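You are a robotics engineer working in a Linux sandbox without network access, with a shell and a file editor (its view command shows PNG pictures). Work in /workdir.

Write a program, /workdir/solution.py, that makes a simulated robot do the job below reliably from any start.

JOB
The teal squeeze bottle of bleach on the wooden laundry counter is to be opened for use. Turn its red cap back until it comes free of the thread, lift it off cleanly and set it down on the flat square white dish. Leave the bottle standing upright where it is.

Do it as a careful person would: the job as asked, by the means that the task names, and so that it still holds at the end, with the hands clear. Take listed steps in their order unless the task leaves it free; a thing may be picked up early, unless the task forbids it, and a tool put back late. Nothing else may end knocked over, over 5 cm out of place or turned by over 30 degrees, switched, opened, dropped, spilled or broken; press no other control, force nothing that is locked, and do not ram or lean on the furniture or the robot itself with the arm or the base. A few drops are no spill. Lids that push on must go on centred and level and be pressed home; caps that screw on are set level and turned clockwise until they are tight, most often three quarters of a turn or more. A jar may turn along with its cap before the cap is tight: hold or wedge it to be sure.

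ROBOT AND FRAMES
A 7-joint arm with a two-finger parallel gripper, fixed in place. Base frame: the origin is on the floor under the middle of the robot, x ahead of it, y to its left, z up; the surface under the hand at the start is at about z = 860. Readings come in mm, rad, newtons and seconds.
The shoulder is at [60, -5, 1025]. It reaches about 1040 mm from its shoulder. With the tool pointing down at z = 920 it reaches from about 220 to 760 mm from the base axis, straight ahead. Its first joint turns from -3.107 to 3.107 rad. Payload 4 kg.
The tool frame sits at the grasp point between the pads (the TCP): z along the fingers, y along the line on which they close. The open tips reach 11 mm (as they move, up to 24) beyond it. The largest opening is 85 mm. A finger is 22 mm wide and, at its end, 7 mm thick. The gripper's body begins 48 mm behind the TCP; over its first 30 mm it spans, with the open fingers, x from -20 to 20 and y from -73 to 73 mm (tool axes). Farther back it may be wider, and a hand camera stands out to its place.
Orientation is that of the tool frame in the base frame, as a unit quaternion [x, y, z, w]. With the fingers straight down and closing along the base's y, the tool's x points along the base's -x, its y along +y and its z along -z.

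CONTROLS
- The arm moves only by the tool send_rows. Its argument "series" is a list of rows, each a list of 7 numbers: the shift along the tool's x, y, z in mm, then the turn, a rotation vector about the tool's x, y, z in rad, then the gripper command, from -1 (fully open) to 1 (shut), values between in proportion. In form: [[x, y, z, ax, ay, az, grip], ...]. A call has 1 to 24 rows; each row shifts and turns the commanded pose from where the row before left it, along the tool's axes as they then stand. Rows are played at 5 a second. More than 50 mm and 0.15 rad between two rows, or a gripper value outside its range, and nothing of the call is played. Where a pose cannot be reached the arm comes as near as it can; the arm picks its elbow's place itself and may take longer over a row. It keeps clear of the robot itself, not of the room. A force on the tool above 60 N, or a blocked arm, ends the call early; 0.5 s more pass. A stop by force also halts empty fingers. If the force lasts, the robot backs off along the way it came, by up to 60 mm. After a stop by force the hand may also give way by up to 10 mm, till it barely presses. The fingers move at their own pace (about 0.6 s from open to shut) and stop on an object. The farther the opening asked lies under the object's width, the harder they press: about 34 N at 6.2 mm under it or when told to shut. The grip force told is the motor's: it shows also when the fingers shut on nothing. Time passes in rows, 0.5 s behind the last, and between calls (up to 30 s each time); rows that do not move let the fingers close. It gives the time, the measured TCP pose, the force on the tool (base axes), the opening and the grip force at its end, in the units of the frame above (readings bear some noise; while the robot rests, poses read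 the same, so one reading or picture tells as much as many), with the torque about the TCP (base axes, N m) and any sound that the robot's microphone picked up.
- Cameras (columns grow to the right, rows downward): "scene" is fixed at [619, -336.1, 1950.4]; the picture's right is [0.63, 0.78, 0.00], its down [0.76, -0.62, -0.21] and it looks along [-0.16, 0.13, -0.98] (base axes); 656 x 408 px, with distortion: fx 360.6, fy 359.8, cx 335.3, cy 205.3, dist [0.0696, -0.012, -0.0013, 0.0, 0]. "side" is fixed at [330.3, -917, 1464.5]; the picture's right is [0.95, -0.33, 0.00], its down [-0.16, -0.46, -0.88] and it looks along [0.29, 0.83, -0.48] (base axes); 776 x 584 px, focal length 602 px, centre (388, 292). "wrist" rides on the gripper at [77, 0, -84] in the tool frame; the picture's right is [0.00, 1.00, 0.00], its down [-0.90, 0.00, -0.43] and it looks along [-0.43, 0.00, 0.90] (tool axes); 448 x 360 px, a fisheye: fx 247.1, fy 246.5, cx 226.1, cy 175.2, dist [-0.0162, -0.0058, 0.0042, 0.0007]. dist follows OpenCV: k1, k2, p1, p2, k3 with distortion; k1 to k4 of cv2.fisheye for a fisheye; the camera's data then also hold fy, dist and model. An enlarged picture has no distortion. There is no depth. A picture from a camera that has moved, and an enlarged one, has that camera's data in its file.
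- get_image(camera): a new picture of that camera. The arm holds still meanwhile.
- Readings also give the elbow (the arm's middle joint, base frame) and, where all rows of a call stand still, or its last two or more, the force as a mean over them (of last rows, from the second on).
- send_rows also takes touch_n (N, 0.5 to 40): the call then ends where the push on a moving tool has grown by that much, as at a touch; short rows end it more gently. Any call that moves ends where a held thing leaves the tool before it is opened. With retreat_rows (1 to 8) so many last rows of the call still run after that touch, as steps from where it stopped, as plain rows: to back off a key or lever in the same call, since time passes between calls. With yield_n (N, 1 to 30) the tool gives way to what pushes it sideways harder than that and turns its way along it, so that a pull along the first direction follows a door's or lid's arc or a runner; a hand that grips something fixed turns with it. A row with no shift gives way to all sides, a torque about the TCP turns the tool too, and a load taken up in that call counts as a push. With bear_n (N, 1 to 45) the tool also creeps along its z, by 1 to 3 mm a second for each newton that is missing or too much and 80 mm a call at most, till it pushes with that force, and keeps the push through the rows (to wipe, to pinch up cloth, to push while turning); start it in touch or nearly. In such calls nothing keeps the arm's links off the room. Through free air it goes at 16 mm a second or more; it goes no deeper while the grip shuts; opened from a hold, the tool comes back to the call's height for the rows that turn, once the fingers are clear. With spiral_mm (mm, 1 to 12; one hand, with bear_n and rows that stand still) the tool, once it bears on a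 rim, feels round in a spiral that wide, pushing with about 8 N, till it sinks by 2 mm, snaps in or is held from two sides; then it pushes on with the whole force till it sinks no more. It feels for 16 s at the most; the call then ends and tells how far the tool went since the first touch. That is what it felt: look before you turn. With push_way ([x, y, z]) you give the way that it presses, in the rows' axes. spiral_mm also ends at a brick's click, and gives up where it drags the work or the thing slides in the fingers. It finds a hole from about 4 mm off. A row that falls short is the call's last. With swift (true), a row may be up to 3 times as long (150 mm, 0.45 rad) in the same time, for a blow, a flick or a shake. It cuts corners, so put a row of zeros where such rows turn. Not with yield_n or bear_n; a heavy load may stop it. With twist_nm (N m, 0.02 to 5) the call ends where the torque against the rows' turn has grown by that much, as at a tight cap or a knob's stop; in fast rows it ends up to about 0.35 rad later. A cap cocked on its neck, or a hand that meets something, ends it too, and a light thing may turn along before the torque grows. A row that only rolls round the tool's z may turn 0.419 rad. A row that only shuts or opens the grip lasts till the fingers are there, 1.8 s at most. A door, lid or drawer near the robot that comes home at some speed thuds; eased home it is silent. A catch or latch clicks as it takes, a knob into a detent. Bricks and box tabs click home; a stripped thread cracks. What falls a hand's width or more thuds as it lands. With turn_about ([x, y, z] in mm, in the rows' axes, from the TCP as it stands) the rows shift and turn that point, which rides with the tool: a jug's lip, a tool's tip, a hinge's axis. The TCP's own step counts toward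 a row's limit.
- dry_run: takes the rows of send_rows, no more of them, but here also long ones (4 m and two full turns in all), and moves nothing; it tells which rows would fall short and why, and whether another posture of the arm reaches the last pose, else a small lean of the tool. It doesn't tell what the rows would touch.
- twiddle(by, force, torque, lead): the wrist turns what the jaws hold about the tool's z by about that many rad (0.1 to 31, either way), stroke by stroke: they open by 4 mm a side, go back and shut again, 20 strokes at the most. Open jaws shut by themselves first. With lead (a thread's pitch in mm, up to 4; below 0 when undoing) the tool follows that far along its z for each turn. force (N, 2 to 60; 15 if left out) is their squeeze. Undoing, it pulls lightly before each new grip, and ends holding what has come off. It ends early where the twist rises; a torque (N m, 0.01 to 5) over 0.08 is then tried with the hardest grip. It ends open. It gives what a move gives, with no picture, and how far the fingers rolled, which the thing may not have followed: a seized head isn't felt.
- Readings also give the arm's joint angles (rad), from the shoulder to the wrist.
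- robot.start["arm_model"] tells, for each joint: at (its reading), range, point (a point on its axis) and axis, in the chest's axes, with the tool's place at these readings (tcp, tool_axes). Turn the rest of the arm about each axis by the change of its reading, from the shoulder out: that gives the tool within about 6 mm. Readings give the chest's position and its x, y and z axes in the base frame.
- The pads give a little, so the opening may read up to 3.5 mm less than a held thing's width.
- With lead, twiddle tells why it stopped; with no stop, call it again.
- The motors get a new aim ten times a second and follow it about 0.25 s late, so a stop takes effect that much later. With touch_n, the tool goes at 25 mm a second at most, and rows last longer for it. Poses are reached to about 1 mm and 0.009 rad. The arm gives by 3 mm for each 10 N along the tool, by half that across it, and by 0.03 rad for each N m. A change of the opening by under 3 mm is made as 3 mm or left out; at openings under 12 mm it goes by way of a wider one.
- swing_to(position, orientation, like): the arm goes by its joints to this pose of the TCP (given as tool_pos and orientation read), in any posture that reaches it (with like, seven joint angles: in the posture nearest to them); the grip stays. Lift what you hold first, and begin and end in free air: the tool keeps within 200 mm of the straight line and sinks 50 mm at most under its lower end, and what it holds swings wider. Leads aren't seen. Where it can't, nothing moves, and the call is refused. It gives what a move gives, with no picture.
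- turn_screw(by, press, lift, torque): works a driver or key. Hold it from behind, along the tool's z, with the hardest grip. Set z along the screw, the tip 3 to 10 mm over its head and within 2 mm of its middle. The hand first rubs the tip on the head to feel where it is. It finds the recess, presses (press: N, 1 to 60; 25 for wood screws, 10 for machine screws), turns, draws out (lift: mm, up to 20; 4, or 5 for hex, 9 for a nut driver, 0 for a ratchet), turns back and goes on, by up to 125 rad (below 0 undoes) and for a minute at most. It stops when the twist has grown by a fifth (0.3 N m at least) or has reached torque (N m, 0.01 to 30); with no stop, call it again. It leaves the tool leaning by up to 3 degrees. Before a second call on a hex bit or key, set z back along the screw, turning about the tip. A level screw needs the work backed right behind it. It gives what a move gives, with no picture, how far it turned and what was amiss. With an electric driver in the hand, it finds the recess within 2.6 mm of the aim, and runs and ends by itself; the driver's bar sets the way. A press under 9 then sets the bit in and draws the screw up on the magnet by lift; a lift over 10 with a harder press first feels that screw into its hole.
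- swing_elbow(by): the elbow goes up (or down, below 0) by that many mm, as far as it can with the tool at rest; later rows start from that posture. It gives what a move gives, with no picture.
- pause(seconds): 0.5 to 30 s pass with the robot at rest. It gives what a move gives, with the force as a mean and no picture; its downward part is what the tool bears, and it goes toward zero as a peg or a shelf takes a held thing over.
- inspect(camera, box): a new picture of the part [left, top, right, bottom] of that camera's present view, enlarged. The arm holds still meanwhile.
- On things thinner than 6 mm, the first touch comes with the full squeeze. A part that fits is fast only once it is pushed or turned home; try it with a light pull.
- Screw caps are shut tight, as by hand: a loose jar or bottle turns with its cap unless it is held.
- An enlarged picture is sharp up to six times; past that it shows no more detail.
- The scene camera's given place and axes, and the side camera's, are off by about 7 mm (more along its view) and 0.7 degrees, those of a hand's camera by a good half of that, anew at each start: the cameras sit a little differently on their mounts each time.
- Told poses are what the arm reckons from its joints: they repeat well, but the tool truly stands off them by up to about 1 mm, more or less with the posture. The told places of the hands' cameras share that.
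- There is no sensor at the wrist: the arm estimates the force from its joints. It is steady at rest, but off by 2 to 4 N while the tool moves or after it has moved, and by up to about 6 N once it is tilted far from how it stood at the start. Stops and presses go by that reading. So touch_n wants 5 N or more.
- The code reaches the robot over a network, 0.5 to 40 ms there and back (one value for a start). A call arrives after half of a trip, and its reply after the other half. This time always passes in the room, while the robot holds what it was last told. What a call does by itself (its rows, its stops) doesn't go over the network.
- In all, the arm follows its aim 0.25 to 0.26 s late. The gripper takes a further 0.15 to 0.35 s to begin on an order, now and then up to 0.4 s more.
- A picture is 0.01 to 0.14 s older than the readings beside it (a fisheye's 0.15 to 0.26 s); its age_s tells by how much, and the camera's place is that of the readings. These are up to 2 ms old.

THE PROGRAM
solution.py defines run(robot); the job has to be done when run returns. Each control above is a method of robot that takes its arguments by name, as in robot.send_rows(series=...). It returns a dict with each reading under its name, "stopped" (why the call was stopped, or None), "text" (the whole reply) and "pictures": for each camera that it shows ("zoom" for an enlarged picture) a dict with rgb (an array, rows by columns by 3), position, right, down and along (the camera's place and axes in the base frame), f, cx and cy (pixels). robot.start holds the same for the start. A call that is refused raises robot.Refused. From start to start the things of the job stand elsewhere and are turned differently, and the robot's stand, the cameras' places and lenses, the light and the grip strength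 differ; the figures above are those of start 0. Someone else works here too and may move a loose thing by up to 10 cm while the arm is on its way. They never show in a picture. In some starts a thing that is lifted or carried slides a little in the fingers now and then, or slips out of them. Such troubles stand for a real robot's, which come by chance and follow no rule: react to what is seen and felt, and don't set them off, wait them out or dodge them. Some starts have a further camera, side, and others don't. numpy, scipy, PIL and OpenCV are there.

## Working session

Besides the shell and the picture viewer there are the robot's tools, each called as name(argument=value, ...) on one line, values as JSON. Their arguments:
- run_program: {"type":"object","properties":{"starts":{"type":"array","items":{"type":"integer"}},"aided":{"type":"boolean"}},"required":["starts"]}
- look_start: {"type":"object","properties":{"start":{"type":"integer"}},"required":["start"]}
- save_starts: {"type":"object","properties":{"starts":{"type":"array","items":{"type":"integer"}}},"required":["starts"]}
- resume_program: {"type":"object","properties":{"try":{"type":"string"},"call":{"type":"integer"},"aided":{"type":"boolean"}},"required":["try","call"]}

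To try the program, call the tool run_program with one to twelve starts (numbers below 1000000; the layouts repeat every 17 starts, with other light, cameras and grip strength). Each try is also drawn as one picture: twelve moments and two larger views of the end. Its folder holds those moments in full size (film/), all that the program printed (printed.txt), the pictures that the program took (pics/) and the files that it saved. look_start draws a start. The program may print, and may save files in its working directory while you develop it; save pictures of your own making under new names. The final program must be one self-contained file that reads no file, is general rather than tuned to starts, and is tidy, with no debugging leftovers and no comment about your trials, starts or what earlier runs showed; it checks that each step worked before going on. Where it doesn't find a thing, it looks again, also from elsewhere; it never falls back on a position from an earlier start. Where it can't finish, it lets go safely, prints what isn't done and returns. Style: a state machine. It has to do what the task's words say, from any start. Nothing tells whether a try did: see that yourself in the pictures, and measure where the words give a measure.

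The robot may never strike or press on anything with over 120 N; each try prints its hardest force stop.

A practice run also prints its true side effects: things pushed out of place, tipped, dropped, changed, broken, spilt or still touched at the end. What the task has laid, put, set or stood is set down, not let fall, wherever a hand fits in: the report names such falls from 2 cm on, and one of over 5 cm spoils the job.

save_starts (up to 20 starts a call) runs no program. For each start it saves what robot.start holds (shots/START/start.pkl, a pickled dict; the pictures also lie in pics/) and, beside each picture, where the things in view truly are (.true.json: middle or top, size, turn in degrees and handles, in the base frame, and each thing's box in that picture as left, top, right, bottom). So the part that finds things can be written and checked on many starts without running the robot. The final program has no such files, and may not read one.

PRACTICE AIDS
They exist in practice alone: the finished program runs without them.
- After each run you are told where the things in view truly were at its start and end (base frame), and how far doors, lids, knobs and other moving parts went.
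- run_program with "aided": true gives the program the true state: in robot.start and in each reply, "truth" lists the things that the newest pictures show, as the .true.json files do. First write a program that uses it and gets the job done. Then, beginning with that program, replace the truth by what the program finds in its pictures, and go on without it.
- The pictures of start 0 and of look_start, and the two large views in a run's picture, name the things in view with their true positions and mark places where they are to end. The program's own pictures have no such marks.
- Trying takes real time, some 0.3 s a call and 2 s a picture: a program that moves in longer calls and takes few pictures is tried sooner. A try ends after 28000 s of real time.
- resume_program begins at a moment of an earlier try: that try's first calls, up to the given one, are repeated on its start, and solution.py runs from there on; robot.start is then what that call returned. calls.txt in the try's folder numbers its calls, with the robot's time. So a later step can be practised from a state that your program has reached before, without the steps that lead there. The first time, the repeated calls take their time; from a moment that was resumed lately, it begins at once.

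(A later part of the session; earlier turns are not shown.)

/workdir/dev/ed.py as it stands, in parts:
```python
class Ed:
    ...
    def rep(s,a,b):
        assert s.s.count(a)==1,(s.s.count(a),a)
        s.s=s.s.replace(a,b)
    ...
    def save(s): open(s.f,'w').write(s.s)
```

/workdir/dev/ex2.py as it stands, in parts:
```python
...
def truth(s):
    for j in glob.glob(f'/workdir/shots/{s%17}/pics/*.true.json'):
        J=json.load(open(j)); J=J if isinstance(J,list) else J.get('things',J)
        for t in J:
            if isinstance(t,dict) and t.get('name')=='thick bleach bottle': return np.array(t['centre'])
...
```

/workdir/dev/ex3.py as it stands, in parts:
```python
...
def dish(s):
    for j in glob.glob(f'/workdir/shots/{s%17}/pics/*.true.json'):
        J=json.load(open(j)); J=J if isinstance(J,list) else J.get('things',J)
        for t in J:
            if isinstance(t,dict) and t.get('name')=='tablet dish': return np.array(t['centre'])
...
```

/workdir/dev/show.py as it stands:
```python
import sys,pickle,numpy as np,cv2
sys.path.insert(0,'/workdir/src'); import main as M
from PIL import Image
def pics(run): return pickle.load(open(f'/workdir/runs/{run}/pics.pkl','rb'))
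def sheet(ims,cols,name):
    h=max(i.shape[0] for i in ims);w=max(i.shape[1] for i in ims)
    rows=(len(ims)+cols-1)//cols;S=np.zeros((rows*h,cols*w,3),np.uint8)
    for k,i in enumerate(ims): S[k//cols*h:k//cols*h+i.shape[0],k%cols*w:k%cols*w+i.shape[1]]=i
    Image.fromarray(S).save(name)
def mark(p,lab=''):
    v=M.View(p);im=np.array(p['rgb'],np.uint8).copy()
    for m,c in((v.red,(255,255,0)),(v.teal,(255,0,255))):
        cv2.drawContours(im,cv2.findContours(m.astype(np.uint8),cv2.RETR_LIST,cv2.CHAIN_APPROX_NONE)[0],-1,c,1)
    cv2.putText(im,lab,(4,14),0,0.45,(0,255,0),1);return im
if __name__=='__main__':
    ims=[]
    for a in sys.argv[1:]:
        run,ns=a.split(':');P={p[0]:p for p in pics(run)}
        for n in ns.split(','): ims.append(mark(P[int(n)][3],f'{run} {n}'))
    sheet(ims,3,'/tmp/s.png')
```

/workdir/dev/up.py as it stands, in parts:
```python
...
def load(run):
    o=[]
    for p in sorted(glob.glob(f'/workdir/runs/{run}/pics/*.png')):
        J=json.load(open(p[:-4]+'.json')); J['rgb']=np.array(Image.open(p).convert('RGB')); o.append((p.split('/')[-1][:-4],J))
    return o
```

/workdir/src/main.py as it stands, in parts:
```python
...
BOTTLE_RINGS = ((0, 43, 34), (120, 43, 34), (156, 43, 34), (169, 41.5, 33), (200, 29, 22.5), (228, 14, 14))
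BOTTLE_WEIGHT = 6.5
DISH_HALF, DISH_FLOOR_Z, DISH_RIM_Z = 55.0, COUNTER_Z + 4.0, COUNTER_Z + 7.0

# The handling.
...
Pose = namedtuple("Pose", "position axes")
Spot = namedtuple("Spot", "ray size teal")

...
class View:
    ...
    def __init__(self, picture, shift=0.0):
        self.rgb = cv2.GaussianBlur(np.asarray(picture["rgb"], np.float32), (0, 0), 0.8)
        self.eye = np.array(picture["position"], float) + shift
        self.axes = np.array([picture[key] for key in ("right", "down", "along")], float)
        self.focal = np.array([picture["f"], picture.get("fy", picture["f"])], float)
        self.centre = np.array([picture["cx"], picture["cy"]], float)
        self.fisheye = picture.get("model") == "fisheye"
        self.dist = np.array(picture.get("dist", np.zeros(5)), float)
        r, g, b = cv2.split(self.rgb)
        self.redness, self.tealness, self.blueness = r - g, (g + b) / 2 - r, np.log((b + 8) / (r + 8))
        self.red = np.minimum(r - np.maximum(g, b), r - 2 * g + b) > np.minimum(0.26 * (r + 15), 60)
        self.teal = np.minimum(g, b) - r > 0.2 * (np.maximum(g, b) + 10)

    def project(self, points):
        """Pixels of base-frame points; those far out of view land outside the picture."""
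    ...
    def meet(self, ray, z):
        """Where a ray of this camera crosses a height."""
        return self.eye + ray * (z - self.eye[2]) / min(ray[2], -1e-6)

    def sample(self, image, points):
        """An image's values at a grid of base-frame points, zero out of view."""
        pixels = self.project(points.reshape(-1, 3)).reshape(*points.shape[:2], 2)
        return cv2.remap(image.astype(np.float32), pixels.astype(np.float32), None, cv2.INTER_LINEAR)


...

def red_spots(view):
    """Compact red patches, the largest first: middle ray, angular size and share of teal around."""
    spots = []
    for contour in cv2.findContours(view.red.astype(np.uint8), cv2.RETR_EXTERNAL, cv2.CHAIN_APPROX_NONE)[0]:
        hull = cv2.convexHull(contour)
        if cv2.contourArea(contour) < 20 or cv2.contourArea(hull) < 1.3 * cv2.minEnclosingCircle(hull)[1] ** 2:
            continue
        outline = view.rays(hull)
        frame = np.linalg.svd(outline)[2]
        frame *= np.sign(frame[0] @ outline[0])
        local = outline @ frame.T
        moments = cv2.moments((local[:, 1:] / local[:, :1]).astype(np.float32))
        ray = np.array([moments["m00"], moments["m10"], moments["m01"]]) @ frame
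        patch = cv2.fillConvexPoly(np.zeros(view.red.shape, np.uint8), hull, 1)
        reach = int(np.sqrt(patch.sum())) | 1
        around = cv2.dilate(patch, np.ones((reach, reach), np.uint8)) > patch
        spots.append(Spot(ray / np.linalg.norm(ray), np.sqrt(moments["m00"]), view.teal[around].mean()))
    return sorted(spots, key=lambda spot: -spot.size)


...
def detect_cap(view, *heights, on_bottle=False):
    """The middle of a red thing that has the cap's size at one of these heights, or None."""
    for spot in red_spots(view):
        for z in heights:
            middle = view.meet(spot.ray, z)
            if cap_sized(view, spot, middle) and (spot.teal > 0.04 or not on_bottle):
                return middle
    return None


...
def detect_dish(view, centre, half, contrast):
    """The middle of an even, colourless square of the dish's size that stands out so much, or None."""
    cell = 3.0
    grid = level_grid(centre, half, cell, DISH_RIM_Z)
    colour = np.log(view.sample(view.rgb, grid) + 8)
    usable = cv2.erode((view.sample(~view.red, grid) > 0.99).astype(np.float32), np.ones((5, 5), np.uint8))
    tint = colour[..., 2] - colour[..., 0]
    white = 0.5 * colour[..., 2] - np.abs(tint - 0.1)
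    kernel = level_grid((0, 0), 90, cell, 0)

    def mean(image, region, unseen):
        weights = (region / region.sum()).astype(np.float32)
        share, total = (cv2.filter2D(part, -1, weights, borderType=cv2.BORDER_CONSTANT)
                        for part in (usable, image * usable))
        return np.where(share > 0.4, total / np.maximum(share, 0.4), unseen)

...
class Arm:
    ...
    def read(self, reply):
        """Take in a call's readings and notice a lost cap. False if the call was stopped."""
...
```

```bash
cd /workdir && cp src/main.py dev/main_v7.py && cp src/main.py solution.py && python3 -c "import solution" && cat dev/ex3.py && echo ------- && cat dev/ex4.py && cat dev/ed.py
```

```text
import sys,glob,re,numpy as np,cv2
sys.path[:0]=['/workdir/dev']; import up
from ex2 import D,truth
import json
from multiprocessing import Pool
cv2.setNumThreads(1)
N={}; exec(re.sub(r"(return grid.reshape\(-1, 3\)\[score.argmax\(\)\]) if .*",r"\1, score.max()",open('/workdir/src/main.py').read()),N)
def dish(s):
    for j in glob.glob(f'/workdir/shots/{s%17}/pics/*.true.json'):
        J=json.load(open(j)); J=J if isinstance(J,list) else J.get('things',J)
        for t in J:
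            if isinstance(t,dict) and t.get('name')=='tablet dish': return np.array(t['centre'])
def one(f):
    r=f.split('/')[-1]; s=int(r.split('start')[1]); W=[p for n,p in up.load(r) if 'wrist' in n][1:]; d=dish(s); b=N['at_height'](truth(s),1112); o={}
    for g,fn in D.items():
        V=lambda p:N['View'](dict(p,rgb=np.clip(fn(np.array(p['rgb'],float)),0,255)))
        y=N['bottle_yaw']([(v,N['fit_cap'](v,N['cap_near'](v,b,70))[0]) for v in map(V,W[:3])])
        if g=='as is': y0=y
        o[g,'yaw']=-abs(np.degrees((y-y0+np.pi/2)%np.pi-np.pi/2))
        if s==17009: continue
        for k,p,h in(('aim',W[-3],240),('set',W[-2],110)):
            m,sc=N['detect_dish'](V(p),d,h,0); o[g,k]=sc if N['apart'](m,d)<20 else -9
        o[g,'ver']=-float(N['cap_near'](V(W[-1]),N['at_height'](d,878),33) is None)
        o[g,'false']=-sum(N['cap_sized'](v,sp,v.meet(sp.ray,z)) and N['apart'](v.meet(sp.ray,878),d)>40 for v in [V(W[-1])] for sp in N['red_spots'](v) for z in(876,960,1040,1110))
    return o
if __name__=='__main__':
    R=Pool(2).map(one,[f for f in glob.glob('/workdir/runs/0*_start*') if f.split('/')[-1]>='047'])
    for k in('yaw','aim','set','ver','false'):
        print(k,*[f"{g}:{[round(float(x),2) for x in sorted(o[g,k] for o in R if (g,k) in o)[:3]]}" for g in D])
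-------
import sys,glob,numpy as np
sys.path[:0]=['/workdir/dev','/workdir/src']; import up,show,main as M
from ex2 import D,truth
ims=[];tot=0
for f in sorted(glob.glob('/workdir/runs/0*_start*')):
    r=f.split('/')[-1]
    if r<'047': continue
    b=M.at_height(truth(int(r.split('start')[1])),1113)
    for n,p in up.load(r)[4:]:
        if 'scene' in n: break
        if 'wrist' not in n: continue
        bad=[]
        for g,fn in D.items():
            q=dict(p,rgb=np.clip(fn(np.array(p['rgb'],float)),0,255)); v=M.View(q); tot+=1
            if M.cap_near(v,b,30) is None:
                if not bad: ims.append(show.mark(q,f'{r} {n} {g}')[100:300,120:330]); ims.append(q['rgb'].astype(np.uint8)[100:300,120:330])
                bad.append(g)
        if bad: print(r,n,bad)
print(tot)
if ims: show.sheet(ims[:12],6,'/tmp/s.png')
class Ed:
    def __init__(s,f='/workdir/src/main.py'): s.f=f;s.s=open(f).read()
    def rep(s,a,b):
        assert s.s.count(a)==1,(s.s.count(a),a)
        s.s=s.s.replace(a,b)
    def span(s,a,b,new):
        assert s.s.count(a)==1,(s.s.count(a),a)
        i=s.s.index(a);j=s.s.index(b,i);s.s=s.s[:i]+new+s.s[j:]
    def save(s): open(s.f,'w').write(s.s)
```

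run_program(starts=[17009], aided=false)

```text
start 17009: the program ran to its end; ended at 254 s after 114 calls; force stops 0; side effects: none; picture: runs/054_start17009/film.png
truly, at the start (base frame, mm): thick bleach bottle middle [655.0, 453.0, 991.0], turned 65.0 degrees; tablet dish middle [491.0, 28.0, 864.0], turned -18.0 degrees; spin dryer crank middle [624.0, 300.0, 1013.0], turned to 0.0 degrees (shut 0.0, open 360.0)
truly, at the end (base frame, mm): thick bleach bottle middle [654.0, 453.0, 991.0], turned 69.0 degrees; tablet dish middle [491.0, 28.0, 864.0], turned -18.0 degrees; lid middle [492.0, 28.0, 878.0], turned 22.0 degrees; spin dryer crank middle [624.0, 300.0, 1013.0], turned to 0.0 degrees (shut 0.0, open 360.0); spin dryer lid middle [761.0, 156.0, 1014.0], turned to -0.0 degrees (shut 0.0, open 95.0); spin dryer basket middle [764.0, 159.0, 932.0], turned to 0.0 degrees (shut 0.0, open 360.0)
truly, parts that move: spin dryer crank turns from 0 (shut) to 360 (open) degrees: 0 at the start, 0 to 0 on the way, 0 at the end; spin dryer lid turns from 0 (shut) to 95 (open) degrees: -0 at the start, -0 to -0 on the way, -0 at the end; spin dryer basket turns from 0 (shut) to 360 (open) degrees: 0 at the start, 0 to 0 on the way, 0 at the end; hand spa dial turns from 0 (shut) to 120 (open) degrees: 0 at the start, 0 to 0 on the way, 0 at the end
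Done: the cap lies on the dish and the bottle stands open in its place.
```

```bash
cd /workdir && python3 - <<'E'
import sys; sys.path.insert(0,'dev')
from ed import Ed
e=Ed()
e.rep("""        self.red = np.minimum(r - np.maximum(g, b), r - 2 * g + b) > np.minimum(0.26 * (r + 15), 60)
""","""        self.red_purity = np.minimum(r - np.maximum(g, b), r - 2 * g + b) / np.minimum(r + 15, 230)
""")
e.rep("""def red_spots(view):
    \"\"\"Compact red patches, the largest first: middle ray, angular size and share of teal around.\"\"\"
    spots = []
    for contour in cv2.findContours(view.red.astype(np.uint8), cv2.RETR_EXTERNAL, cv2.CHAIN_APPROX_NONE)[0]:
""","""def red_spots(view, purity=CLEAR_RED):
    \"\"\"Compact red patches, the largest first: middle ray, angular size and share of teal around.\"\"\"
    spots, red = [], (view.red_purity > purity).astype(np.uint8)
    for contour in cv2.findContours(red, cv2.RETR_EXTERNAL, cv2.CHAIN_APPROX_NONE)[0]:
""")
e.rep("np.zeros(view.red.shape, np.uint8)","np.zeros_like(red)")
e.rep("view.sample(~view.red, grid)","view.sample(view.red_purity < CLEAR_RED, grid)")
e.rep("""    for spot in red_spots(view):
        middle = view.meet(spot.ray, place[2])
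""","""    for spot in red_spots(view) + red_spots(view, FAINT_RED):
        middle = view.meet(spot.ray, place[2])
""")
e.rep("""BOTTLE_WEIGHT = 6.5
""","""BOTTLE_WEIGHT = 6.5
CLEAR_RED, FAINT_RED = 0.26, 0.16  # how pure the cap's red is at least: in fair light, in glare or shadow
""")
e.save()
E
grep -n "\.red\b" src/main.py dev/show.py dev/ex*.py; sed -i 's/v\.red\b/(v.red_purity>0.26)/g' dev/show.py; time python3 dev/ex4.py
```

```text
dev/show.py:12:    for m,c in((v.red,(255,255,0)),(v.teal,(255,0,255))):
4320
real	0m28.319s
user	0m25.290s
sys	0m2.927s
```

```bash
cd /workdir && sed -i 's/if s==17009: continue/if s==17009 and r<"054": continue/' dev/ex3.py && time python3 dev/ex3.py
```

```text
yaw as is:[-0.0, -0.0, -0.0] haze:[-2.0, -2.0, -2.0] dull:[-2.0, -2.0, -2.0] warm:[-2.0, -2.0, -2.0] magenta:[-2.0, -2.0, -2.0] cool:[-2.0, -2.0, -2.0] dark:[-2.0, -2.0, -2.0] bright:[-4.0, -2.0, -2.0]
aim as is:[0.46, 0.46, 0.5] haze:[0.39, 0.4, 0.44] dull:[0.36, 0.36, 0.38] warm:[0.45, 0.46, 0.54] magenta:[0.46, 0.46, 0.54] cool:[0.13, 0.23, 0.28] dark:[0.44, 0.44, 0.48] bright:[0.2, 0.24, 0.26]
set as is:[0.31, 0.32, 0.33] haze:[0.27, 0.27, 0.28] dull:[0.24, 0.25, 0.28] warm:[0.29, 0.3, 0.32] magenta:[0.31, 0.31, 0.33] cool:[0.13, 0.16, 0.19] dark:[0.3, 0.31, 0.34] bright:[0.14, 0.19, 0.19]
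ver as is:[-0.0, -0.0, -0.0] haze:[-0.0, -0.0, -0.0] dull:[-0.0, -0.0, -0.0] warm:[-0.0, -0.0, -0.0] magenta:[-0.0, -0.0, -0.0] cool:[-0.0, -0.0, -0.0] dark:[-0.0, -0.0, -0.0] bright:[-0.0, -0.0, -0.0]
false as is:[-3.0, -2.0, -1.0] haze:[-3.0, 0.0, 0.0] dull:[-2.0, 0.0, 0.0] warm:[-2.0, -2.0, -1.0] magenta:[-5.0, -5.0, -4.0] cool:[-3.0, -2.0, -1.0] dark:[-2.0, 0.0, 0.0] bright:[-2.0, 0.0, 0.0]
real	3m47.783s
user	6m17.937s
sys	0m3.787s
```

```bash
cd /workdir && grep -n "self.red =\|self.teal =" dev/main_v6.py; cat dev/ex2.py; cat dev/up.py; cat dev/vs.py | head -60; ls shots | wc -l
```

```text
125:        self.red = np.minimum(r - np.maximum(g, b), r - 2 * g + b) > np.minimum(0.33 * (r + 15), 60)
126:        self.teal = np.minimum(g, b) - r > 0.35 * (np.maximum(g, b) + 10)
import sys,glob,pickle,json,numpy as np,cv2
sys.path[:0]=['/workdir/dev']; import up
from multiprocessing import Pool
from collections import Counter
cv2.setNumThreads(1)
src=open('/workdir/dev/main_v6.py').read()
V={}
for k,(a,t) in enumerate(((.33,.35),(.33,.2),(.28,.2),(.24,.2),(.2,.2))):
    V[k]={}; exec(src.replace('0.33 * (r + 15)',f'{a} * (r + 15)').replace('0.35 * (np.maximum',f'{t} * (np.maximum'),V[k])
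M=V[0]
def truth(s):
    for j in glob.glob(f'/workdir/shots/{s%17}/pics/*.true.json'):
        J=json.load(open(j)); J=J if isinstance(J,list) else J.get('things',J)
        for t in J:
            if isinstance(t,dict) and t.get('name')=='thick bleach bottle': return np.array(t['centre'])
D={'as is':lambda x:x,'haze':lambda x:.85*x+22,'dull':lambda x:.7*x+.3*x.mean(2,keepdims=True),'warm':lambda x:x*[1.12,1,.92],'magenta':lambda x:x*[1.08,.94,1.02],'cool':lambda x:x*[.88,1,1.1],'dark':lambda x:.55*x,'bright':lambda x:1.4*x}
def one(f):
    C=Counter()
    if f.endswith('start.pkl'):
        S=pickle.load(open(f,'rb')); b=truth(int(f.split('/')[-2])); P=[(c,S['pictures'][c]) for c in('scene','side')]
    else:
        r=f.split('/')[-1]; b=truth(int(r.split('start')[1])); P=[]
        for n,p in up.load(r)[4:]:
            if 'scene' in n: break
            if 'wrist' in n: P.append(('wrist',p))
        P=P[-5:]
    for cam,p in P:
        C[cam,'n']+=1
        if cam=='wrist': v=M['View'](p); ref=M['fit_cap'](v,M['detect_cap'](v,1114))[0]
        for g,fn in D.items():
            q=dict(p,rgb=np.clip(fn(np.array(p['rgb'],float)),0,255))
            for k,N in V.items():
                v=N['View'](q); m=N['detect_cap'](v,1114,on_bottle=cam!='wrist')
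                if cam=='wrist': bad=m is None or N['apart'](N['fit_cap'](v,m)[0],ref)>1.2
                else: bad=m is None or N['apart'](m,b)>{'scene':35,'side':110}[cam]
                C[cam,g,k]+=int(bad)
    return C
if __name__=='__main__':
    fs=[f for f in glob.glob('/workdir/runs/0*_start*') if f.split('/')[-1]>='047']+glob.glob('/workdir/shots/*/start.pkl')
    C=sum(Pool(2).map(one,fs),Counter())
    for cam in('wrist','scene','side'):
        print(cam,C[cam,'n'],*[f"{g}:{'/'.join(str(C[cam,g,k]) for k in V)}" for g in D])
import glob,json,numpy as np
from PIL import Image
def load(run):
    o=[]
    for p in sorted(glob.glob(f'/workdir/runs/{run}/pics/*.png')):
        J=json.load(open(p[:-4]+'.json')); J['rgb']=np.array(Image.open(p).convert('RGB')); o.append((p.split('/')[-1][:-4],J))
    return o
import sys,glob,pickle,json,numpy as np,cv2
from multiprocessing import Pool
sys.path.insert(0,'/workdir/src'); import main as M
cv2.setNumThreads(1)
def one(s):
    S=pickle.load(open(f'/workdir/shots/{s}/start.pkl','rb')); T={}
    for j in glob.glob(f'/workdir/shots/{s}/pics/*.true.json'):
        J=json.load(open(j)); J=J if isinstance(J,list) else J.get('things',J)
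        for t in J:
            if isinstance(t,dict) and 'centre' in t: T[t['name']]=np.array(t['centre'])
    b,d=T['thick bleach bottle'],T['tablet dish']; o=[]
    if 'side' not in S['pictures']: o.append('noside')
    for cam in('scene','side'):
        if cam not in S['pictures']: continue
        v=M.View(S['pictures'][cam]); m=M.detect_cap(v,1112,on_bottle=True)
        if m is None or M.apart(m,b)>(35 if cam=='scene' else 110): o.append((cam,'cap',None if m is None else round(M.apart(m,b))))
        if cam=='scene':
            m=M.detect_dish(v,np.array([260,0,0]),860,0.2)
            if m is None or M.apart(m,d)>40: o.append((cam,'dish',None if m is None else round(M.apart(m,d))))
    return s,o
if __name__=='__main__':
    for s,o in Pool(2).map(one,[78]+list(range(700,759))):
        if o: print(s,s%17,o)
137
```

```bash
cd /workdir && cat > dev/ex5.py <<'E'
import sys,glob,pickle,numpy as np,cv2
sys.path[:0]=['/workdir/dev']; import up
from ex2 import D,truth
from ex3 import dish
from multiprocessing import Pool
cv2.setNumThreads(1)
N={}; exec(open('/workdir/src/main.py').read().replace('"ray size teal"','"ray size teal core"').replace("view.teal[around].mean()))","view.teal[around].mean(),np.percentile(view.red_purity[patch>0],[50,80])))"),N)
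def one(f):
    o=[]
    if f.endswith('pkl'):
        S=pickle.load(open(f,'rb')); s=int(f.split('/')[-2]); P=list(S['pictures'].items())
    else:
        r=f.split('/')[-1]; s=int(r.split('start')[1]); P=up.load(r)[-7:]
    b=N['at_height'](truth(s),1112); d=N['at_height'](dish(s),878)
    for n,p in P:
        v=N['View'](p)
        for sp in N['red_spots'](v):
            if not any(N['cap_sized'](v,sp,v.meet(sp.ray,z)) and N['apart'](v.meet(sp.ray,z),(60,0))<1050 for z in(876,960,1040,1110)): continue
            miss=min(np.linalg.norm(np.cross(q-v.eye,sp.ray)) for q in(b,d))
            o.append((miss<45,n.split('_')[-1],*sp.core,s,n,v.project(v.eye+100*sp.ray)[0].round()))
    return o
if __name__=='__main__':
    R=sum(Pool(2).map(one,[f for f in glob.glob('/workdir/runs/0*_start*') if f.split('/')[-1]>='047']+glob.glob('/workdir/shots/*/start.pkl')),[])
    for cam in('scene','side','wrist'):
        for t in(True,False):
            a=np.array([x[2:4] for x in R if x[0]==t and x[1]==cam])
            if len(a): print(cam,t,len(a),np.percentile(a,[0,5,50,95,100],axis=0).round(2).T.tolist())
    print([(x[4],x[4]%17,x[5],x[6].tolist(),round(float(x[3]),2)) for x in R if not x[0]][:20])
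E
python3 dev/ex5.py
```

```text
scene True 181 [[0.33, 0.44, 0.63, 0.67, 0.7], [0.37, 0.5, 0.69, 0.72, 0.75]]
scene False 1 [[0.61, 0.61, 0.61, 0.61, 0.61], [0.67, 0.67, 0.67, 0.67, 0.67]]
side True 139 [[0.52, 0.56, 0.64, 0.7, 0.72], [0.58, 0.61, 0.7, 0.74, 0.75]]
side False 8 [[0.25, 0.26, 0.42, 0.66, 0.67], [0.3, 0.3, 0.48, 0.73, 0.73]]
wrist True 199 [[0.46, 0.53, 0.62, 0.69, 0.72], [0.54, 0.61, 0.67, 0.72, 0.77]]
wrist False 36 [[0.27, 0.27, 0.67, 0.7, 0.7], [0.29, 0.29, 0.69, 0.73, 0.74]]
[(999999, 8, '133_wrist', [229.0, 238.0], 0.68), (105, 3, '134_wrist', [217.0, 227.0], 0.73), (4242, 9, '140_wrist', [215.0, 234.0], 0.71), (15308, 8, '128_wrist', [434.0, 341.0], 0.33), (15308, 8, '128_wrist', [430.0, 331.0], 0.29), (15308, 8, '132_wrist', [220.0, 231.0], 0.71), (15308, 8, '144_wrist', [431.0, 343.0], 0.33), (15308, 8, '144_wrist', [427.0, 332.0], 0.29), (110, 8, '141_wrist', [229.0, 237.0], 0.69), (22112, 12, '136_side', [186.0, 254.0], 0.62), (22112, 12, '145_wrist', [216.0, 236.0], 0.72), (102, 0, '136_wrist', [226.0, 237.0], 0.7), (111, 9, '136_wrist', [213.0, 229.0], 0.68), (5010, 12, '143_wrist', [234.0, 241.0], 0.71), (23813, 13, '131_wrist', [220.0, 230.0], 0.73), (107, 5, '100_wrist', [231.0, 223.0], 0.58), (113, 11, '096_wrist', [345.0, 349.0], 0.31), (20411, 11, '096_side', [489.0, 285.0], 0.69), (20411, 11, '099_wrist', [346.0, 343.0], 0.29), (17009, 9, '134_wrist', [225.0, 236.0], 0.7)]
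```

```bash
cd /workdir && python3 - <<'E'
import sys; sys.path.insert(0,'dev')
from ed import Ed
e=Ed()
e.rep("""CLEAR_RED, FAINT_RED = 0.26, 0.16  # how pure the cap's red is at least: in fair light, in glare or shadow
""","""
# How pure the cap's red is at the least: in its best part, in fair light, in glare or deep shadow.
VIVID_RED, CLEAR_RED, FAINT_RED = 0.36, 0.26, 0.16
""")
e.rep('"ray size teal"','"ray size vivid on_teal"')
e.rep('''"""Compact red patches, the largest first: middle ray, angular size and share of teal around."""''','''"""Compact red patches, the largest first, each with its middle ray and angular size."""''')
e.rep("""        spots.append(Spot(ray / np.linalg.norm(ray), np.sqrt(moments["m00"]), view.teal[around].mean()))
""","""        spots.append(Spot(ray / np.linalg.norm(ray), np.sqrt(moments["m00"]),
                          vivid=np.percentile(view.red_purity[patch > 0], 80) > VIVID_RED,
                          on_teal=view.teal[around].mean() > 0.04))
""")
e.rep("(spot.teal > 0.04 or not on_bottle)","(spot.on_teal if on_bottle else spot.vivid)")
e.rep("if reach[0] > 0 and miss < 10 and","if a.vivid and reach[0] > 0 and miss < 10 and")
e.save()
E
python3 dev/ex4.py; timeout 500 python3 dev/vs.py; cp src/main.py dev/main_v8.py; cp src/main.py solution.py; python3 -m pyflakes solution.py 2>&1 | head; awk 'length>120' solution.py
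```

```text
4320
python3.13: No module named pyflakes
    usable = cv2.erode((view.sample(view.red_purity < CLEAR_RED, grid) > 0.99).astype(np.float32), np.ones((5, 5), np.uint8))
```

```bash
cd /workdir && python3 - <<'E'
import sys; sys.path.insert(0,'dev')
from ed import Ed
e=Ed()
e.rep("""    usable = cv2.erode((view.sample(view.red_purity < CLEAR_RED, grid) > 0.99).astype(np.float32), np.ones((5, 5), np.uint8))
""","""    uncovered = view.sample(view.red_purity < CLEAR_RED, grid) > 0.99
    usable = cv2.erode(uncovered.astype(np.float32), np.ones((5, 5), np.uint8))
""")
e.save()
import random
random.seed(7)
print([random.randrange(2000,58000)*17+k for k in range(17)])
E
cp src/main.py dev/main_v8.py; cp src/main.py solution.py; python3 -c "import solution"; md5sum solution.py
```

```text
[394774, 202063, 473877, 759206, 87792, 114704, 948997, 631030, 138864, 441414, 683291, 98628, 599347, 273203, 75783, 129759, 517139]
5811dd6b7379513c4a50b50d3f2c6192  solution.py
```

run_program(starts=[394774,202063,473877,759206,87792,114704,948997,631030,138864], aided=false)

```text
start 394774: the program ran to its end; ended at 258 s after 122 calls; force stops 0; side effects: none; picture: runs/055_start394774/film.png
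truly, at the start (base frame, mm): thick bleach bottle middle [744.0, -331.0, 991.0], turned -45.0 degrees; tablet dish middle [321.0, -342.0, 864.0], turned 3.0 degrees
truly, at the end (base frame, mm): thick bleach bottle middle [745.0, -330.0, 991.0], turned -40.0 degrees; tablet dish middle [321.0, -342.0, 864.0], turned 3.0 degrees; lid middle [322.0, -344.0, 878.0], turned -78.0 degrees; spin dryer crank middle [599.0, -305.0, 1013.0], turned to 0.0 degrees (shut 0.0, open 360.0); spin dryer lid middle [577.0, -502.0, 1014.0], turned to -0.0 degrees (shut 0.0, open 95.0); spin dryer basket middle [581.0, -503.0, 932.0], turned to 0.0 degrees (shut 0.0, open 360.0)
truly, parts that move: spin dryer crank turns from 0 (shut) to 360 (open) degrees: 0 at the start, 0 to 0 on the way, 0 at the end; spin dryer lid turns from 0 (shut) to 95 (open) degrees: -0 at the start, -0 to -0 on the way, -0 at the end; spin dryer basket turns from 0 (shut) to 360 (open) degrees: 0 at the start, 0 to 0 on the way, 0 at the end; hand spa dial turns from 0 (shut) to 120 (open) degrees: 0 at the start, 0 to 0 on the way, 0 at the end
Done: the cap lies on the dish and the bottle stands open in its place.

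start 202063: the program ran to its end; ended at 250 s after 117 calls; force stops 0; side effects: none; picture: runs/055_start202063/film.png
truly, at the start (base frame, mm): thick bleach bottle middle [626.0, 414.0, 991.0], turned 60.0 degrees; tablet dish middle [474.0, 170.0, 864.0], turned -10.0 degrees; spin dryer crank middle [640.0, 267.0, 1013.0], turned to 0.0 degrees (shut 0.0, open 360.0)
truly, at the end (base frame, mm): thick bleach bottle middle [626.0, 414.0, 991.0], turned 61.0 degrees; tablet dish middle [474.0, 170.0, 864.0], turned -10.0 degrees; spin dryer crank middle [640.0, 267.0, 1013.0], turned to 0.0 degrees (shut 0.0, open 360.0); lid middle [476.0, 173.0, 878.0], turned 30.0 degrees; spin dryer lid middle [781.0, 127.0, 1014.0], turned to -0.0 degrees (shut 0.0, open 95.0); hand spa dial middle [306.0, 440.0, 897.0], turned to 0.0 degrees (shut 0.0, open 120.0); spin dryer basket middle [784.0, 130.0, 932.0], turned to 0.0 degrees (shut 0.0, open 360.0); hand spa middle [406.0, 473.0, 915.0], turned -44.0 degrees
truly, parts that move: spin dryer crank turns from 0 (shut) to 360 (open) degrees: 0 at the start, 0 to 0 on the way, 0 at the end; spin dryer lid turns from 0 (shut) to 95 (open) degrees: -0 at the start, -0 to -0 on the way, -0 at the end; hand spa dial turns from 0 (shut) to 120 (open) degrees: 0 at the start, 0 to 0 on the way, 0 at the end; spin dryer basket turns from 0 (shut) to 360 (open) degrees: 0 at the start, 0 to 0 on the way, 0 at the end
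Done: the cap lies on the dish and the bottle stands open in its place.

start 473877: the program ran to its end; ended at 253 s after 114 calls; force stops 0; side effects: none; picture: runs/055_start473877/film.png
truly, at the start (base frame, mm): thick bleach bottle middle [392.0, -769.0, 991.0], turned 59.0 degrees; tablet dish middle [74.0, -543.0, 864.0], turned -19.0 degrees; hand spa dial middle [463.0, -288.0, 897.0], turned to 0.0 degrees (shut 0.0, open 120.0); hand spa middle [499.0, -387.0, 915.0], turned -132.0 degrees
truly, at the end (base frame, mm): thick bleach bottle middle [393.0, -768.0, 991.0], turned 62.0 degrees; tablet dish middle [74.0, -543.0, 864.0], turned -19.0 degrees; lid middle [77.0, -543.0, 878.0], turned 22.0 degrees; spin dryer crank middle [300.0, -627.0, 1013.0], turned to 0.0 degrees (shut 0.0, open 360.0); spin dryer lid middle [163.0, -772.0, 1014.0], turned to -0.0 degrees (shut 0.0, open 95.0); spin dryer basket middle [166.0, -774.0, 932.0], turned to 0.0 degrees (shut 0.0, open 360.0)
truly, parts that move: hand spa dial turns from 0 (shut) to 120 (open) degrees: 0 at the start, 0 to 0 on the way, 0 at the end; spin dryer crank turns from 0 (shut) to 360 (open) degrees: 0 at the start, 0 to 0 on the way, 0 at the end; spin dryer lid turns from 0 (shut) to 95 (open) degrees: -0 at the start, -0 to -0 on the way, -0 at the end; spin dryer basket turns from 0 (shut) to 360 (open) degrees: 0 at the start, 0 to 0 on the way, 0 at the end; laundry top drawer slides from 0 (shut) to 380 (open) mm: 0 at the start, 0 to 0 on the way, 0 at the end
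Done: the cap lies on the dish and the bottle stands open in its place.

start 759206: the program ran to its end; ended at 255 s after 115 calls; force stops 0; side effects: none; picture: runs/055_start759206/film.png
truly, at the start (base frame, mm): thick bleach bottle middle [841.0, 290.0, 991.0], turned -69.0 degrees; tablet dish middle [601.0, 109.0, 864.0], turned 83.0 degrees; hand spa dial middle [404.0, 451.0, 897.0], turned to 0.0 degrees (shut 0.0, open 120.0); bath thermometer middle [144.0, 495.0, 868.0], turned -45.0 degrees; thermometer button middle [85.0, 554.0, 878.0], slid to -0.0 (shut 0.0, open 3.0); rolled face cloth middle [147.0, 601.0, 886.0]
truly, at the end (base frame, mm): thick bleach bottle middle [840.0, 291.0, 991.0], turned -65.0 degrees; tablet dish middle [601.0, 109.0, 864.0], turned 83.0 degrees; spin dryer crank middle [716.0, 243.0, 1013.0], turned to 0.0 degrees (shut 0.0, open 360.0); lid middle [601.0, 105.0, 878.0], turned -93.0 degrees; spin dryer lid middle [841.0, 88.0, 1014.0], turned to -0.0 degrees (shut 0.0, open 95.0); spin dryer basket middle [845.0, 90.0, 932.0], turned to 0.0 degrees (shut 0.0, open 360.0)
truly, parts that move: hand spa dial turns from 0 (shut) to 120 (open) degrees: 0 at the start, 0 to 0 on the way, 0 at the end; thermometer button slides from 0 (shut) to 3 (open) mm: -0 at the start, -0 to -0 on the way, -0 at the end; spin dryer crank turns from 0 (shut) to 360 (open) degrees: 0 at the start, 0 to 0 on the way, 0 at the end; spin dryer lid turns from 0 (shut) to 95 (open) degrees: -0 at the start, -0 to -0 on the way, -0 at the end; spin dryer basket turns from 0 (shut) to 360 (open) degrees: 0 at the start, 0 to 0 on the way, 0 at the end
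Done: the cap lies on the dish and the bottle stands open in its place.

start 87792: the program ran to its end; ended at 254 s after 114 calls; force stops 0; side effects: none; picture: runs/055_start87792/film.png
truly, at the start (base frame, mm): thick bleach bottle middle [732.0, 341.0, 991.0], turned 74.0 degrees; tablet dish middle [525.0, 58.0, 864.0], turned -116.0 degrees; spin dryer crank middle [676.0, 209.0, 1013.0], turned to 0.0 degrees (shut 0.0, open 360.0); lid middle [732.0, 341.0, 1112.0], turned 74.0 degrees; hand spa dial middle [370.0, 428.0, 897.0], turned to 0.0 degrees (shut 0.0, open 120.0); hand spa middle [473.0, 446.0, 915.0], turned -52.0 degrees
truly, at the end (base frame, mm): thick bleach bottle middle [731.0, 342.0, 991.0], turned 78.0 degrees; tablet dish middle [525.0, 58.0, 864.0], turned -116.0 degrees; spin dryer crank middle [676.0, 209.0, 1013.0], turned to 0.0 degrees (shut 0.0, open 360.0); lid middle [523.0, 59.0, 878.0], turned 34.0 degrees; spin dryer lid middle [796.0, 50.0, 1014.0], turned to -0.0 degrees (shut 0.0, open 95.0); spin dryer basket middle [799.0, 53.0, 932.0], turned to 0.0 degrees (shut 0.0, open 360.0)
truly, parts that move: spin dryer crank turns from 0 (shut) to 360 (open) degrees: 0 at the start, 0 to 0 on the way, 0 at the end; hand spa dial turns from 0 (shut) to 120 (open) degrees: 0 at the start, 0 to 0 on the way, 0 at the end; spin dryer lid turns from 0 (shut) to 95 (open) degrees: -0 at the start, -0 to -0 on the way, -0 at the end; spin dryer basket turns from 0 (shut) to 360 (open) degrees: 0 at the start, 0 to 0 on the way, 0 at the end
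Done: the cap lies on the dish and the bottle stands open in its place.

start 114704: the program ran to its end; ended at 185 s after 86 calls; force stops 0; side effects: none; picture: runs/055_start114704/film.png
truly, at the start (base frame, mm): thick bleach bottle middle [524.0, -137.0, 991.0], turned 99.0 degrees; tablet dish middle [410.0, -297.0, 864.0], turned 93.0 degrees; lid middle [524.0, -137.0, 1112.0], turned 99.0 degrees
truly, at the end (base frame, mm): thick bleach bottle middle [523.0, -136.0, 991.0], turned 103.0 degrees; tablet dish middle [410.0, -297.0, 864.0], turned 93.0 degrees; lid middle [404.0, -303.0, 878.0], turned 22.0 degrees; spin dryer crank middle [705.0, -211.0, 1013.0], turned to 0.0 degrees (shut 0.0, open 360.0); spin dryer lid middle [716.0, -410.0, 1014.0], turned to -0.0 degrees (shut 0.0, open 95.0); spin dryer basket middle [720.0, -410.0, 932.0], turned to 0.0 degrees (shut 0.0, open 360.0)
truly, parts that move: spin dryer crank turns from 0 (shut) to 360 (open) degrees: 0 at the start, 0 to 0 on the way, 0 at the end; spin dryer lid turns from 0 (shut) to 95 (open) degrees: -0 at the start, -0 to -0 on the way, -0 at the end; hand spa dial turns from 0 (shut) to 120 (open) degrees: 0 at the start, 0 to 0 on the way, 0 at the end; spin dryer basket turns from 0 (shut) to 360 (open) degrees: 0 at the start, 0 to 0 on the way, 0 at the end
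Done: the cap lies on the dish and the bottle stands open in its place.

start 948997: the program ran to its end; ended at 191 s after 89 calls; force stops 0; side effects: none; picture: runs/055_start948997/film.png
truly, at the start (base frame, mm): thick bleach bottle middle [521.0, 177.0, 991.0], turned 91.0 degrees; tablet dish middle [316.0, 228.0, 864.0], turned -146.0 degrees; lid middle [521.0, 177.0, 1112.0], turned 91.0 degrees; spin dryer crank middle [639.0, 325.0, 1013.0], turned to 0.0 degrees (shut 0.0, open 360.0); hand spa dial middle [299.0, 485.0, 897.0], turned to 0.0 degrees (shut 0.0, open 120.0); spin dryer lid middle [785.0, 190.0, 1014.0], turned to -0.0 degrees (shut 0.0, open 95.0)
truly, at the end (base frame, mm): thick bleach bottle middle [521.0, 178.0, 991.0], turned 92.0 degrees; tablet dish middle [316.0, 228.0, 864.0], turned -146.0 degrees; lid middle [319.0, 227.0, 878.0], turned 30.0 degrees; hand spa dial middle [299.0, 485.0, 897.0], turned to 0.0 degrees (shut 0.0, open 120.0); spin dryer crank middle [639.0, 325.0, 1013.0], turned to 0.0 degrees (shut 0.0, open 360.0)
truly, parts that move: spin dryer crank turns from 0 (shut) to 360 (open) degrees: 0 at the start, 0 to 0 on the way, 0 at the end; hand spa dial turns from 0 (shut) to 120 (open) degrees: 0 at the start, 0 to 0 on the way, 0 at the end; spin dryer lid turns from 0 (shut) to 95 (open) degrees: -0 at the start, -0 to -0 on the way, -0 at the end; spin dryer basket turns from 0 (shut) to 360 (open) degrees: 0 at the start, 0 to 0 on the way, 0 at the end; laundry cupboard right door turns from 0 (shut) to 95 (open) degrees: 0 at the start, 0 to 0 on the way, 0 at the end
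Done: the cap lies on the dish and the bottle stands open in its place.

start 631030: the program ran to its end; ended at 249 s after 113 calls; force stops 0; side effects: none; picture: runs/055_start631030/film.png
truly, at the start (base frame, mm): thick bleach bottle middle [577.0, 374.0, 991.0], turned -127.0 degrees; tablet dish middle [234.0, 300.0, 864.0], turned -86.0 degrees
truly, at the end (base frame, mm): thick bleach bottle middle [576.0, 374.0, 991.0], turned -124.0 degrees; tablet dish middle [234.0, 300.0, 864.0], turned -86.0 degrees; lid middle [234.0, 302.0, 878.0], turned -8.0 degrees; hand spa dial middle [326.0, 432.0, 897.0], turned to 0.0 degrees (shut 0.0, open 120.0); hand spa middle [428.0, 456.0, 915.0], turned -48.0 degrees; bath thermometer middle [65.0, 467.0, 868.0], turned -43.0 degrees
truly, parts that move: spin dryer crank turns from 0 (shut) to 360 (open) degrees: 0 at the start, 0 to 0 on the way, 0 at the end; spin dryer lid turns from 0 (shut) to 95 (open) degrees: -0 at the start, -0 to -0 on the way, -0 at the end; hand spa dial turns from 0 (shut) to 120 (open) degrees: 0 at the start, 0 to 0 on the way, 0 at the end; spin dryer basket turns from 0 (shut) to 360 (open) degrees: 0 at the start, 0 to 0 on the way, 0 at the end; thermometer button slides from 0 (shut) to 3 (open) mm: -0 at the start, -0 to -0 on the way, -0 at the end
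Done: the cap lies on the dish and the bottle stands open in its place.

start 138864: the program ran to its end; ended at 257 s after 117 calls; force stops 0; side effects: none; picture: runs/055_start138864/film.png
truly, at the start (base frame, mm): thick bleach bottle middle [662.0, 431.0, 991.0], turned 99.0 degrees; tablet dish middle [425.0, 113.0, 864.0], turned 28.0 degrees; spin dryer crank middle [648.0, 232.0, 1013.0], turned to 0.0 degrees (shut 0.0, open 360.0); lid middle [662.0, 431.0, 1112.0], turned 99.0 degrees; hand spa dial middle [329.0, 430.0, 897.0], turned to 0.0 degrees (shut 0.0, open 120.0); hand spa middle [431.0, 455.0, 915.0], turned -48.0 degrees
truly, at the end (base frame, mm): thick bleach bottle middle [660.0, 431.0, 991.0], turned 103.0 degrees; tablet dish middle [425.0, 113.0, 864.0], turned 28.0 degrees; lid middle [426.0, 111.0, 878.0], turned 64.0 degrees; spin dryer crank middle [648.0, 232.0, 1013.0], turned to 0.0 degrees (shut 0.0, open 360.0); spin dryer lid middle [778.0, 81.0, 1014.0], turned to -0.0 degrees (shut 0.0, open 95.0); hand spa dial middle [329.0, 430.0, 897.0], turned to 0.0 degrees (shut 0.0, open 120.0)
truly, parts that move: spin dryer crank turns from 0 (shut) to 360 (open) degrees: 0 at the start, 0 to 0 on the way, 0 at the end; hand spa dial turns from 0 (shut) to 120 (open) degrees: 0 at the start, 0 to 0 on the way, 0 at the end; spin dryer lid turns from 0 (shut) to 95 (open) degrees: -0 at the start, -0 to -0 on the way, -0 at the end; spin dryer basket turns from 0 (shut) to 360 (open) degrees: 0 at the start, 0 to 0 on the way, 0 at the end
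Done: the cap lies on the dish and the bottle stands open in its place.
```

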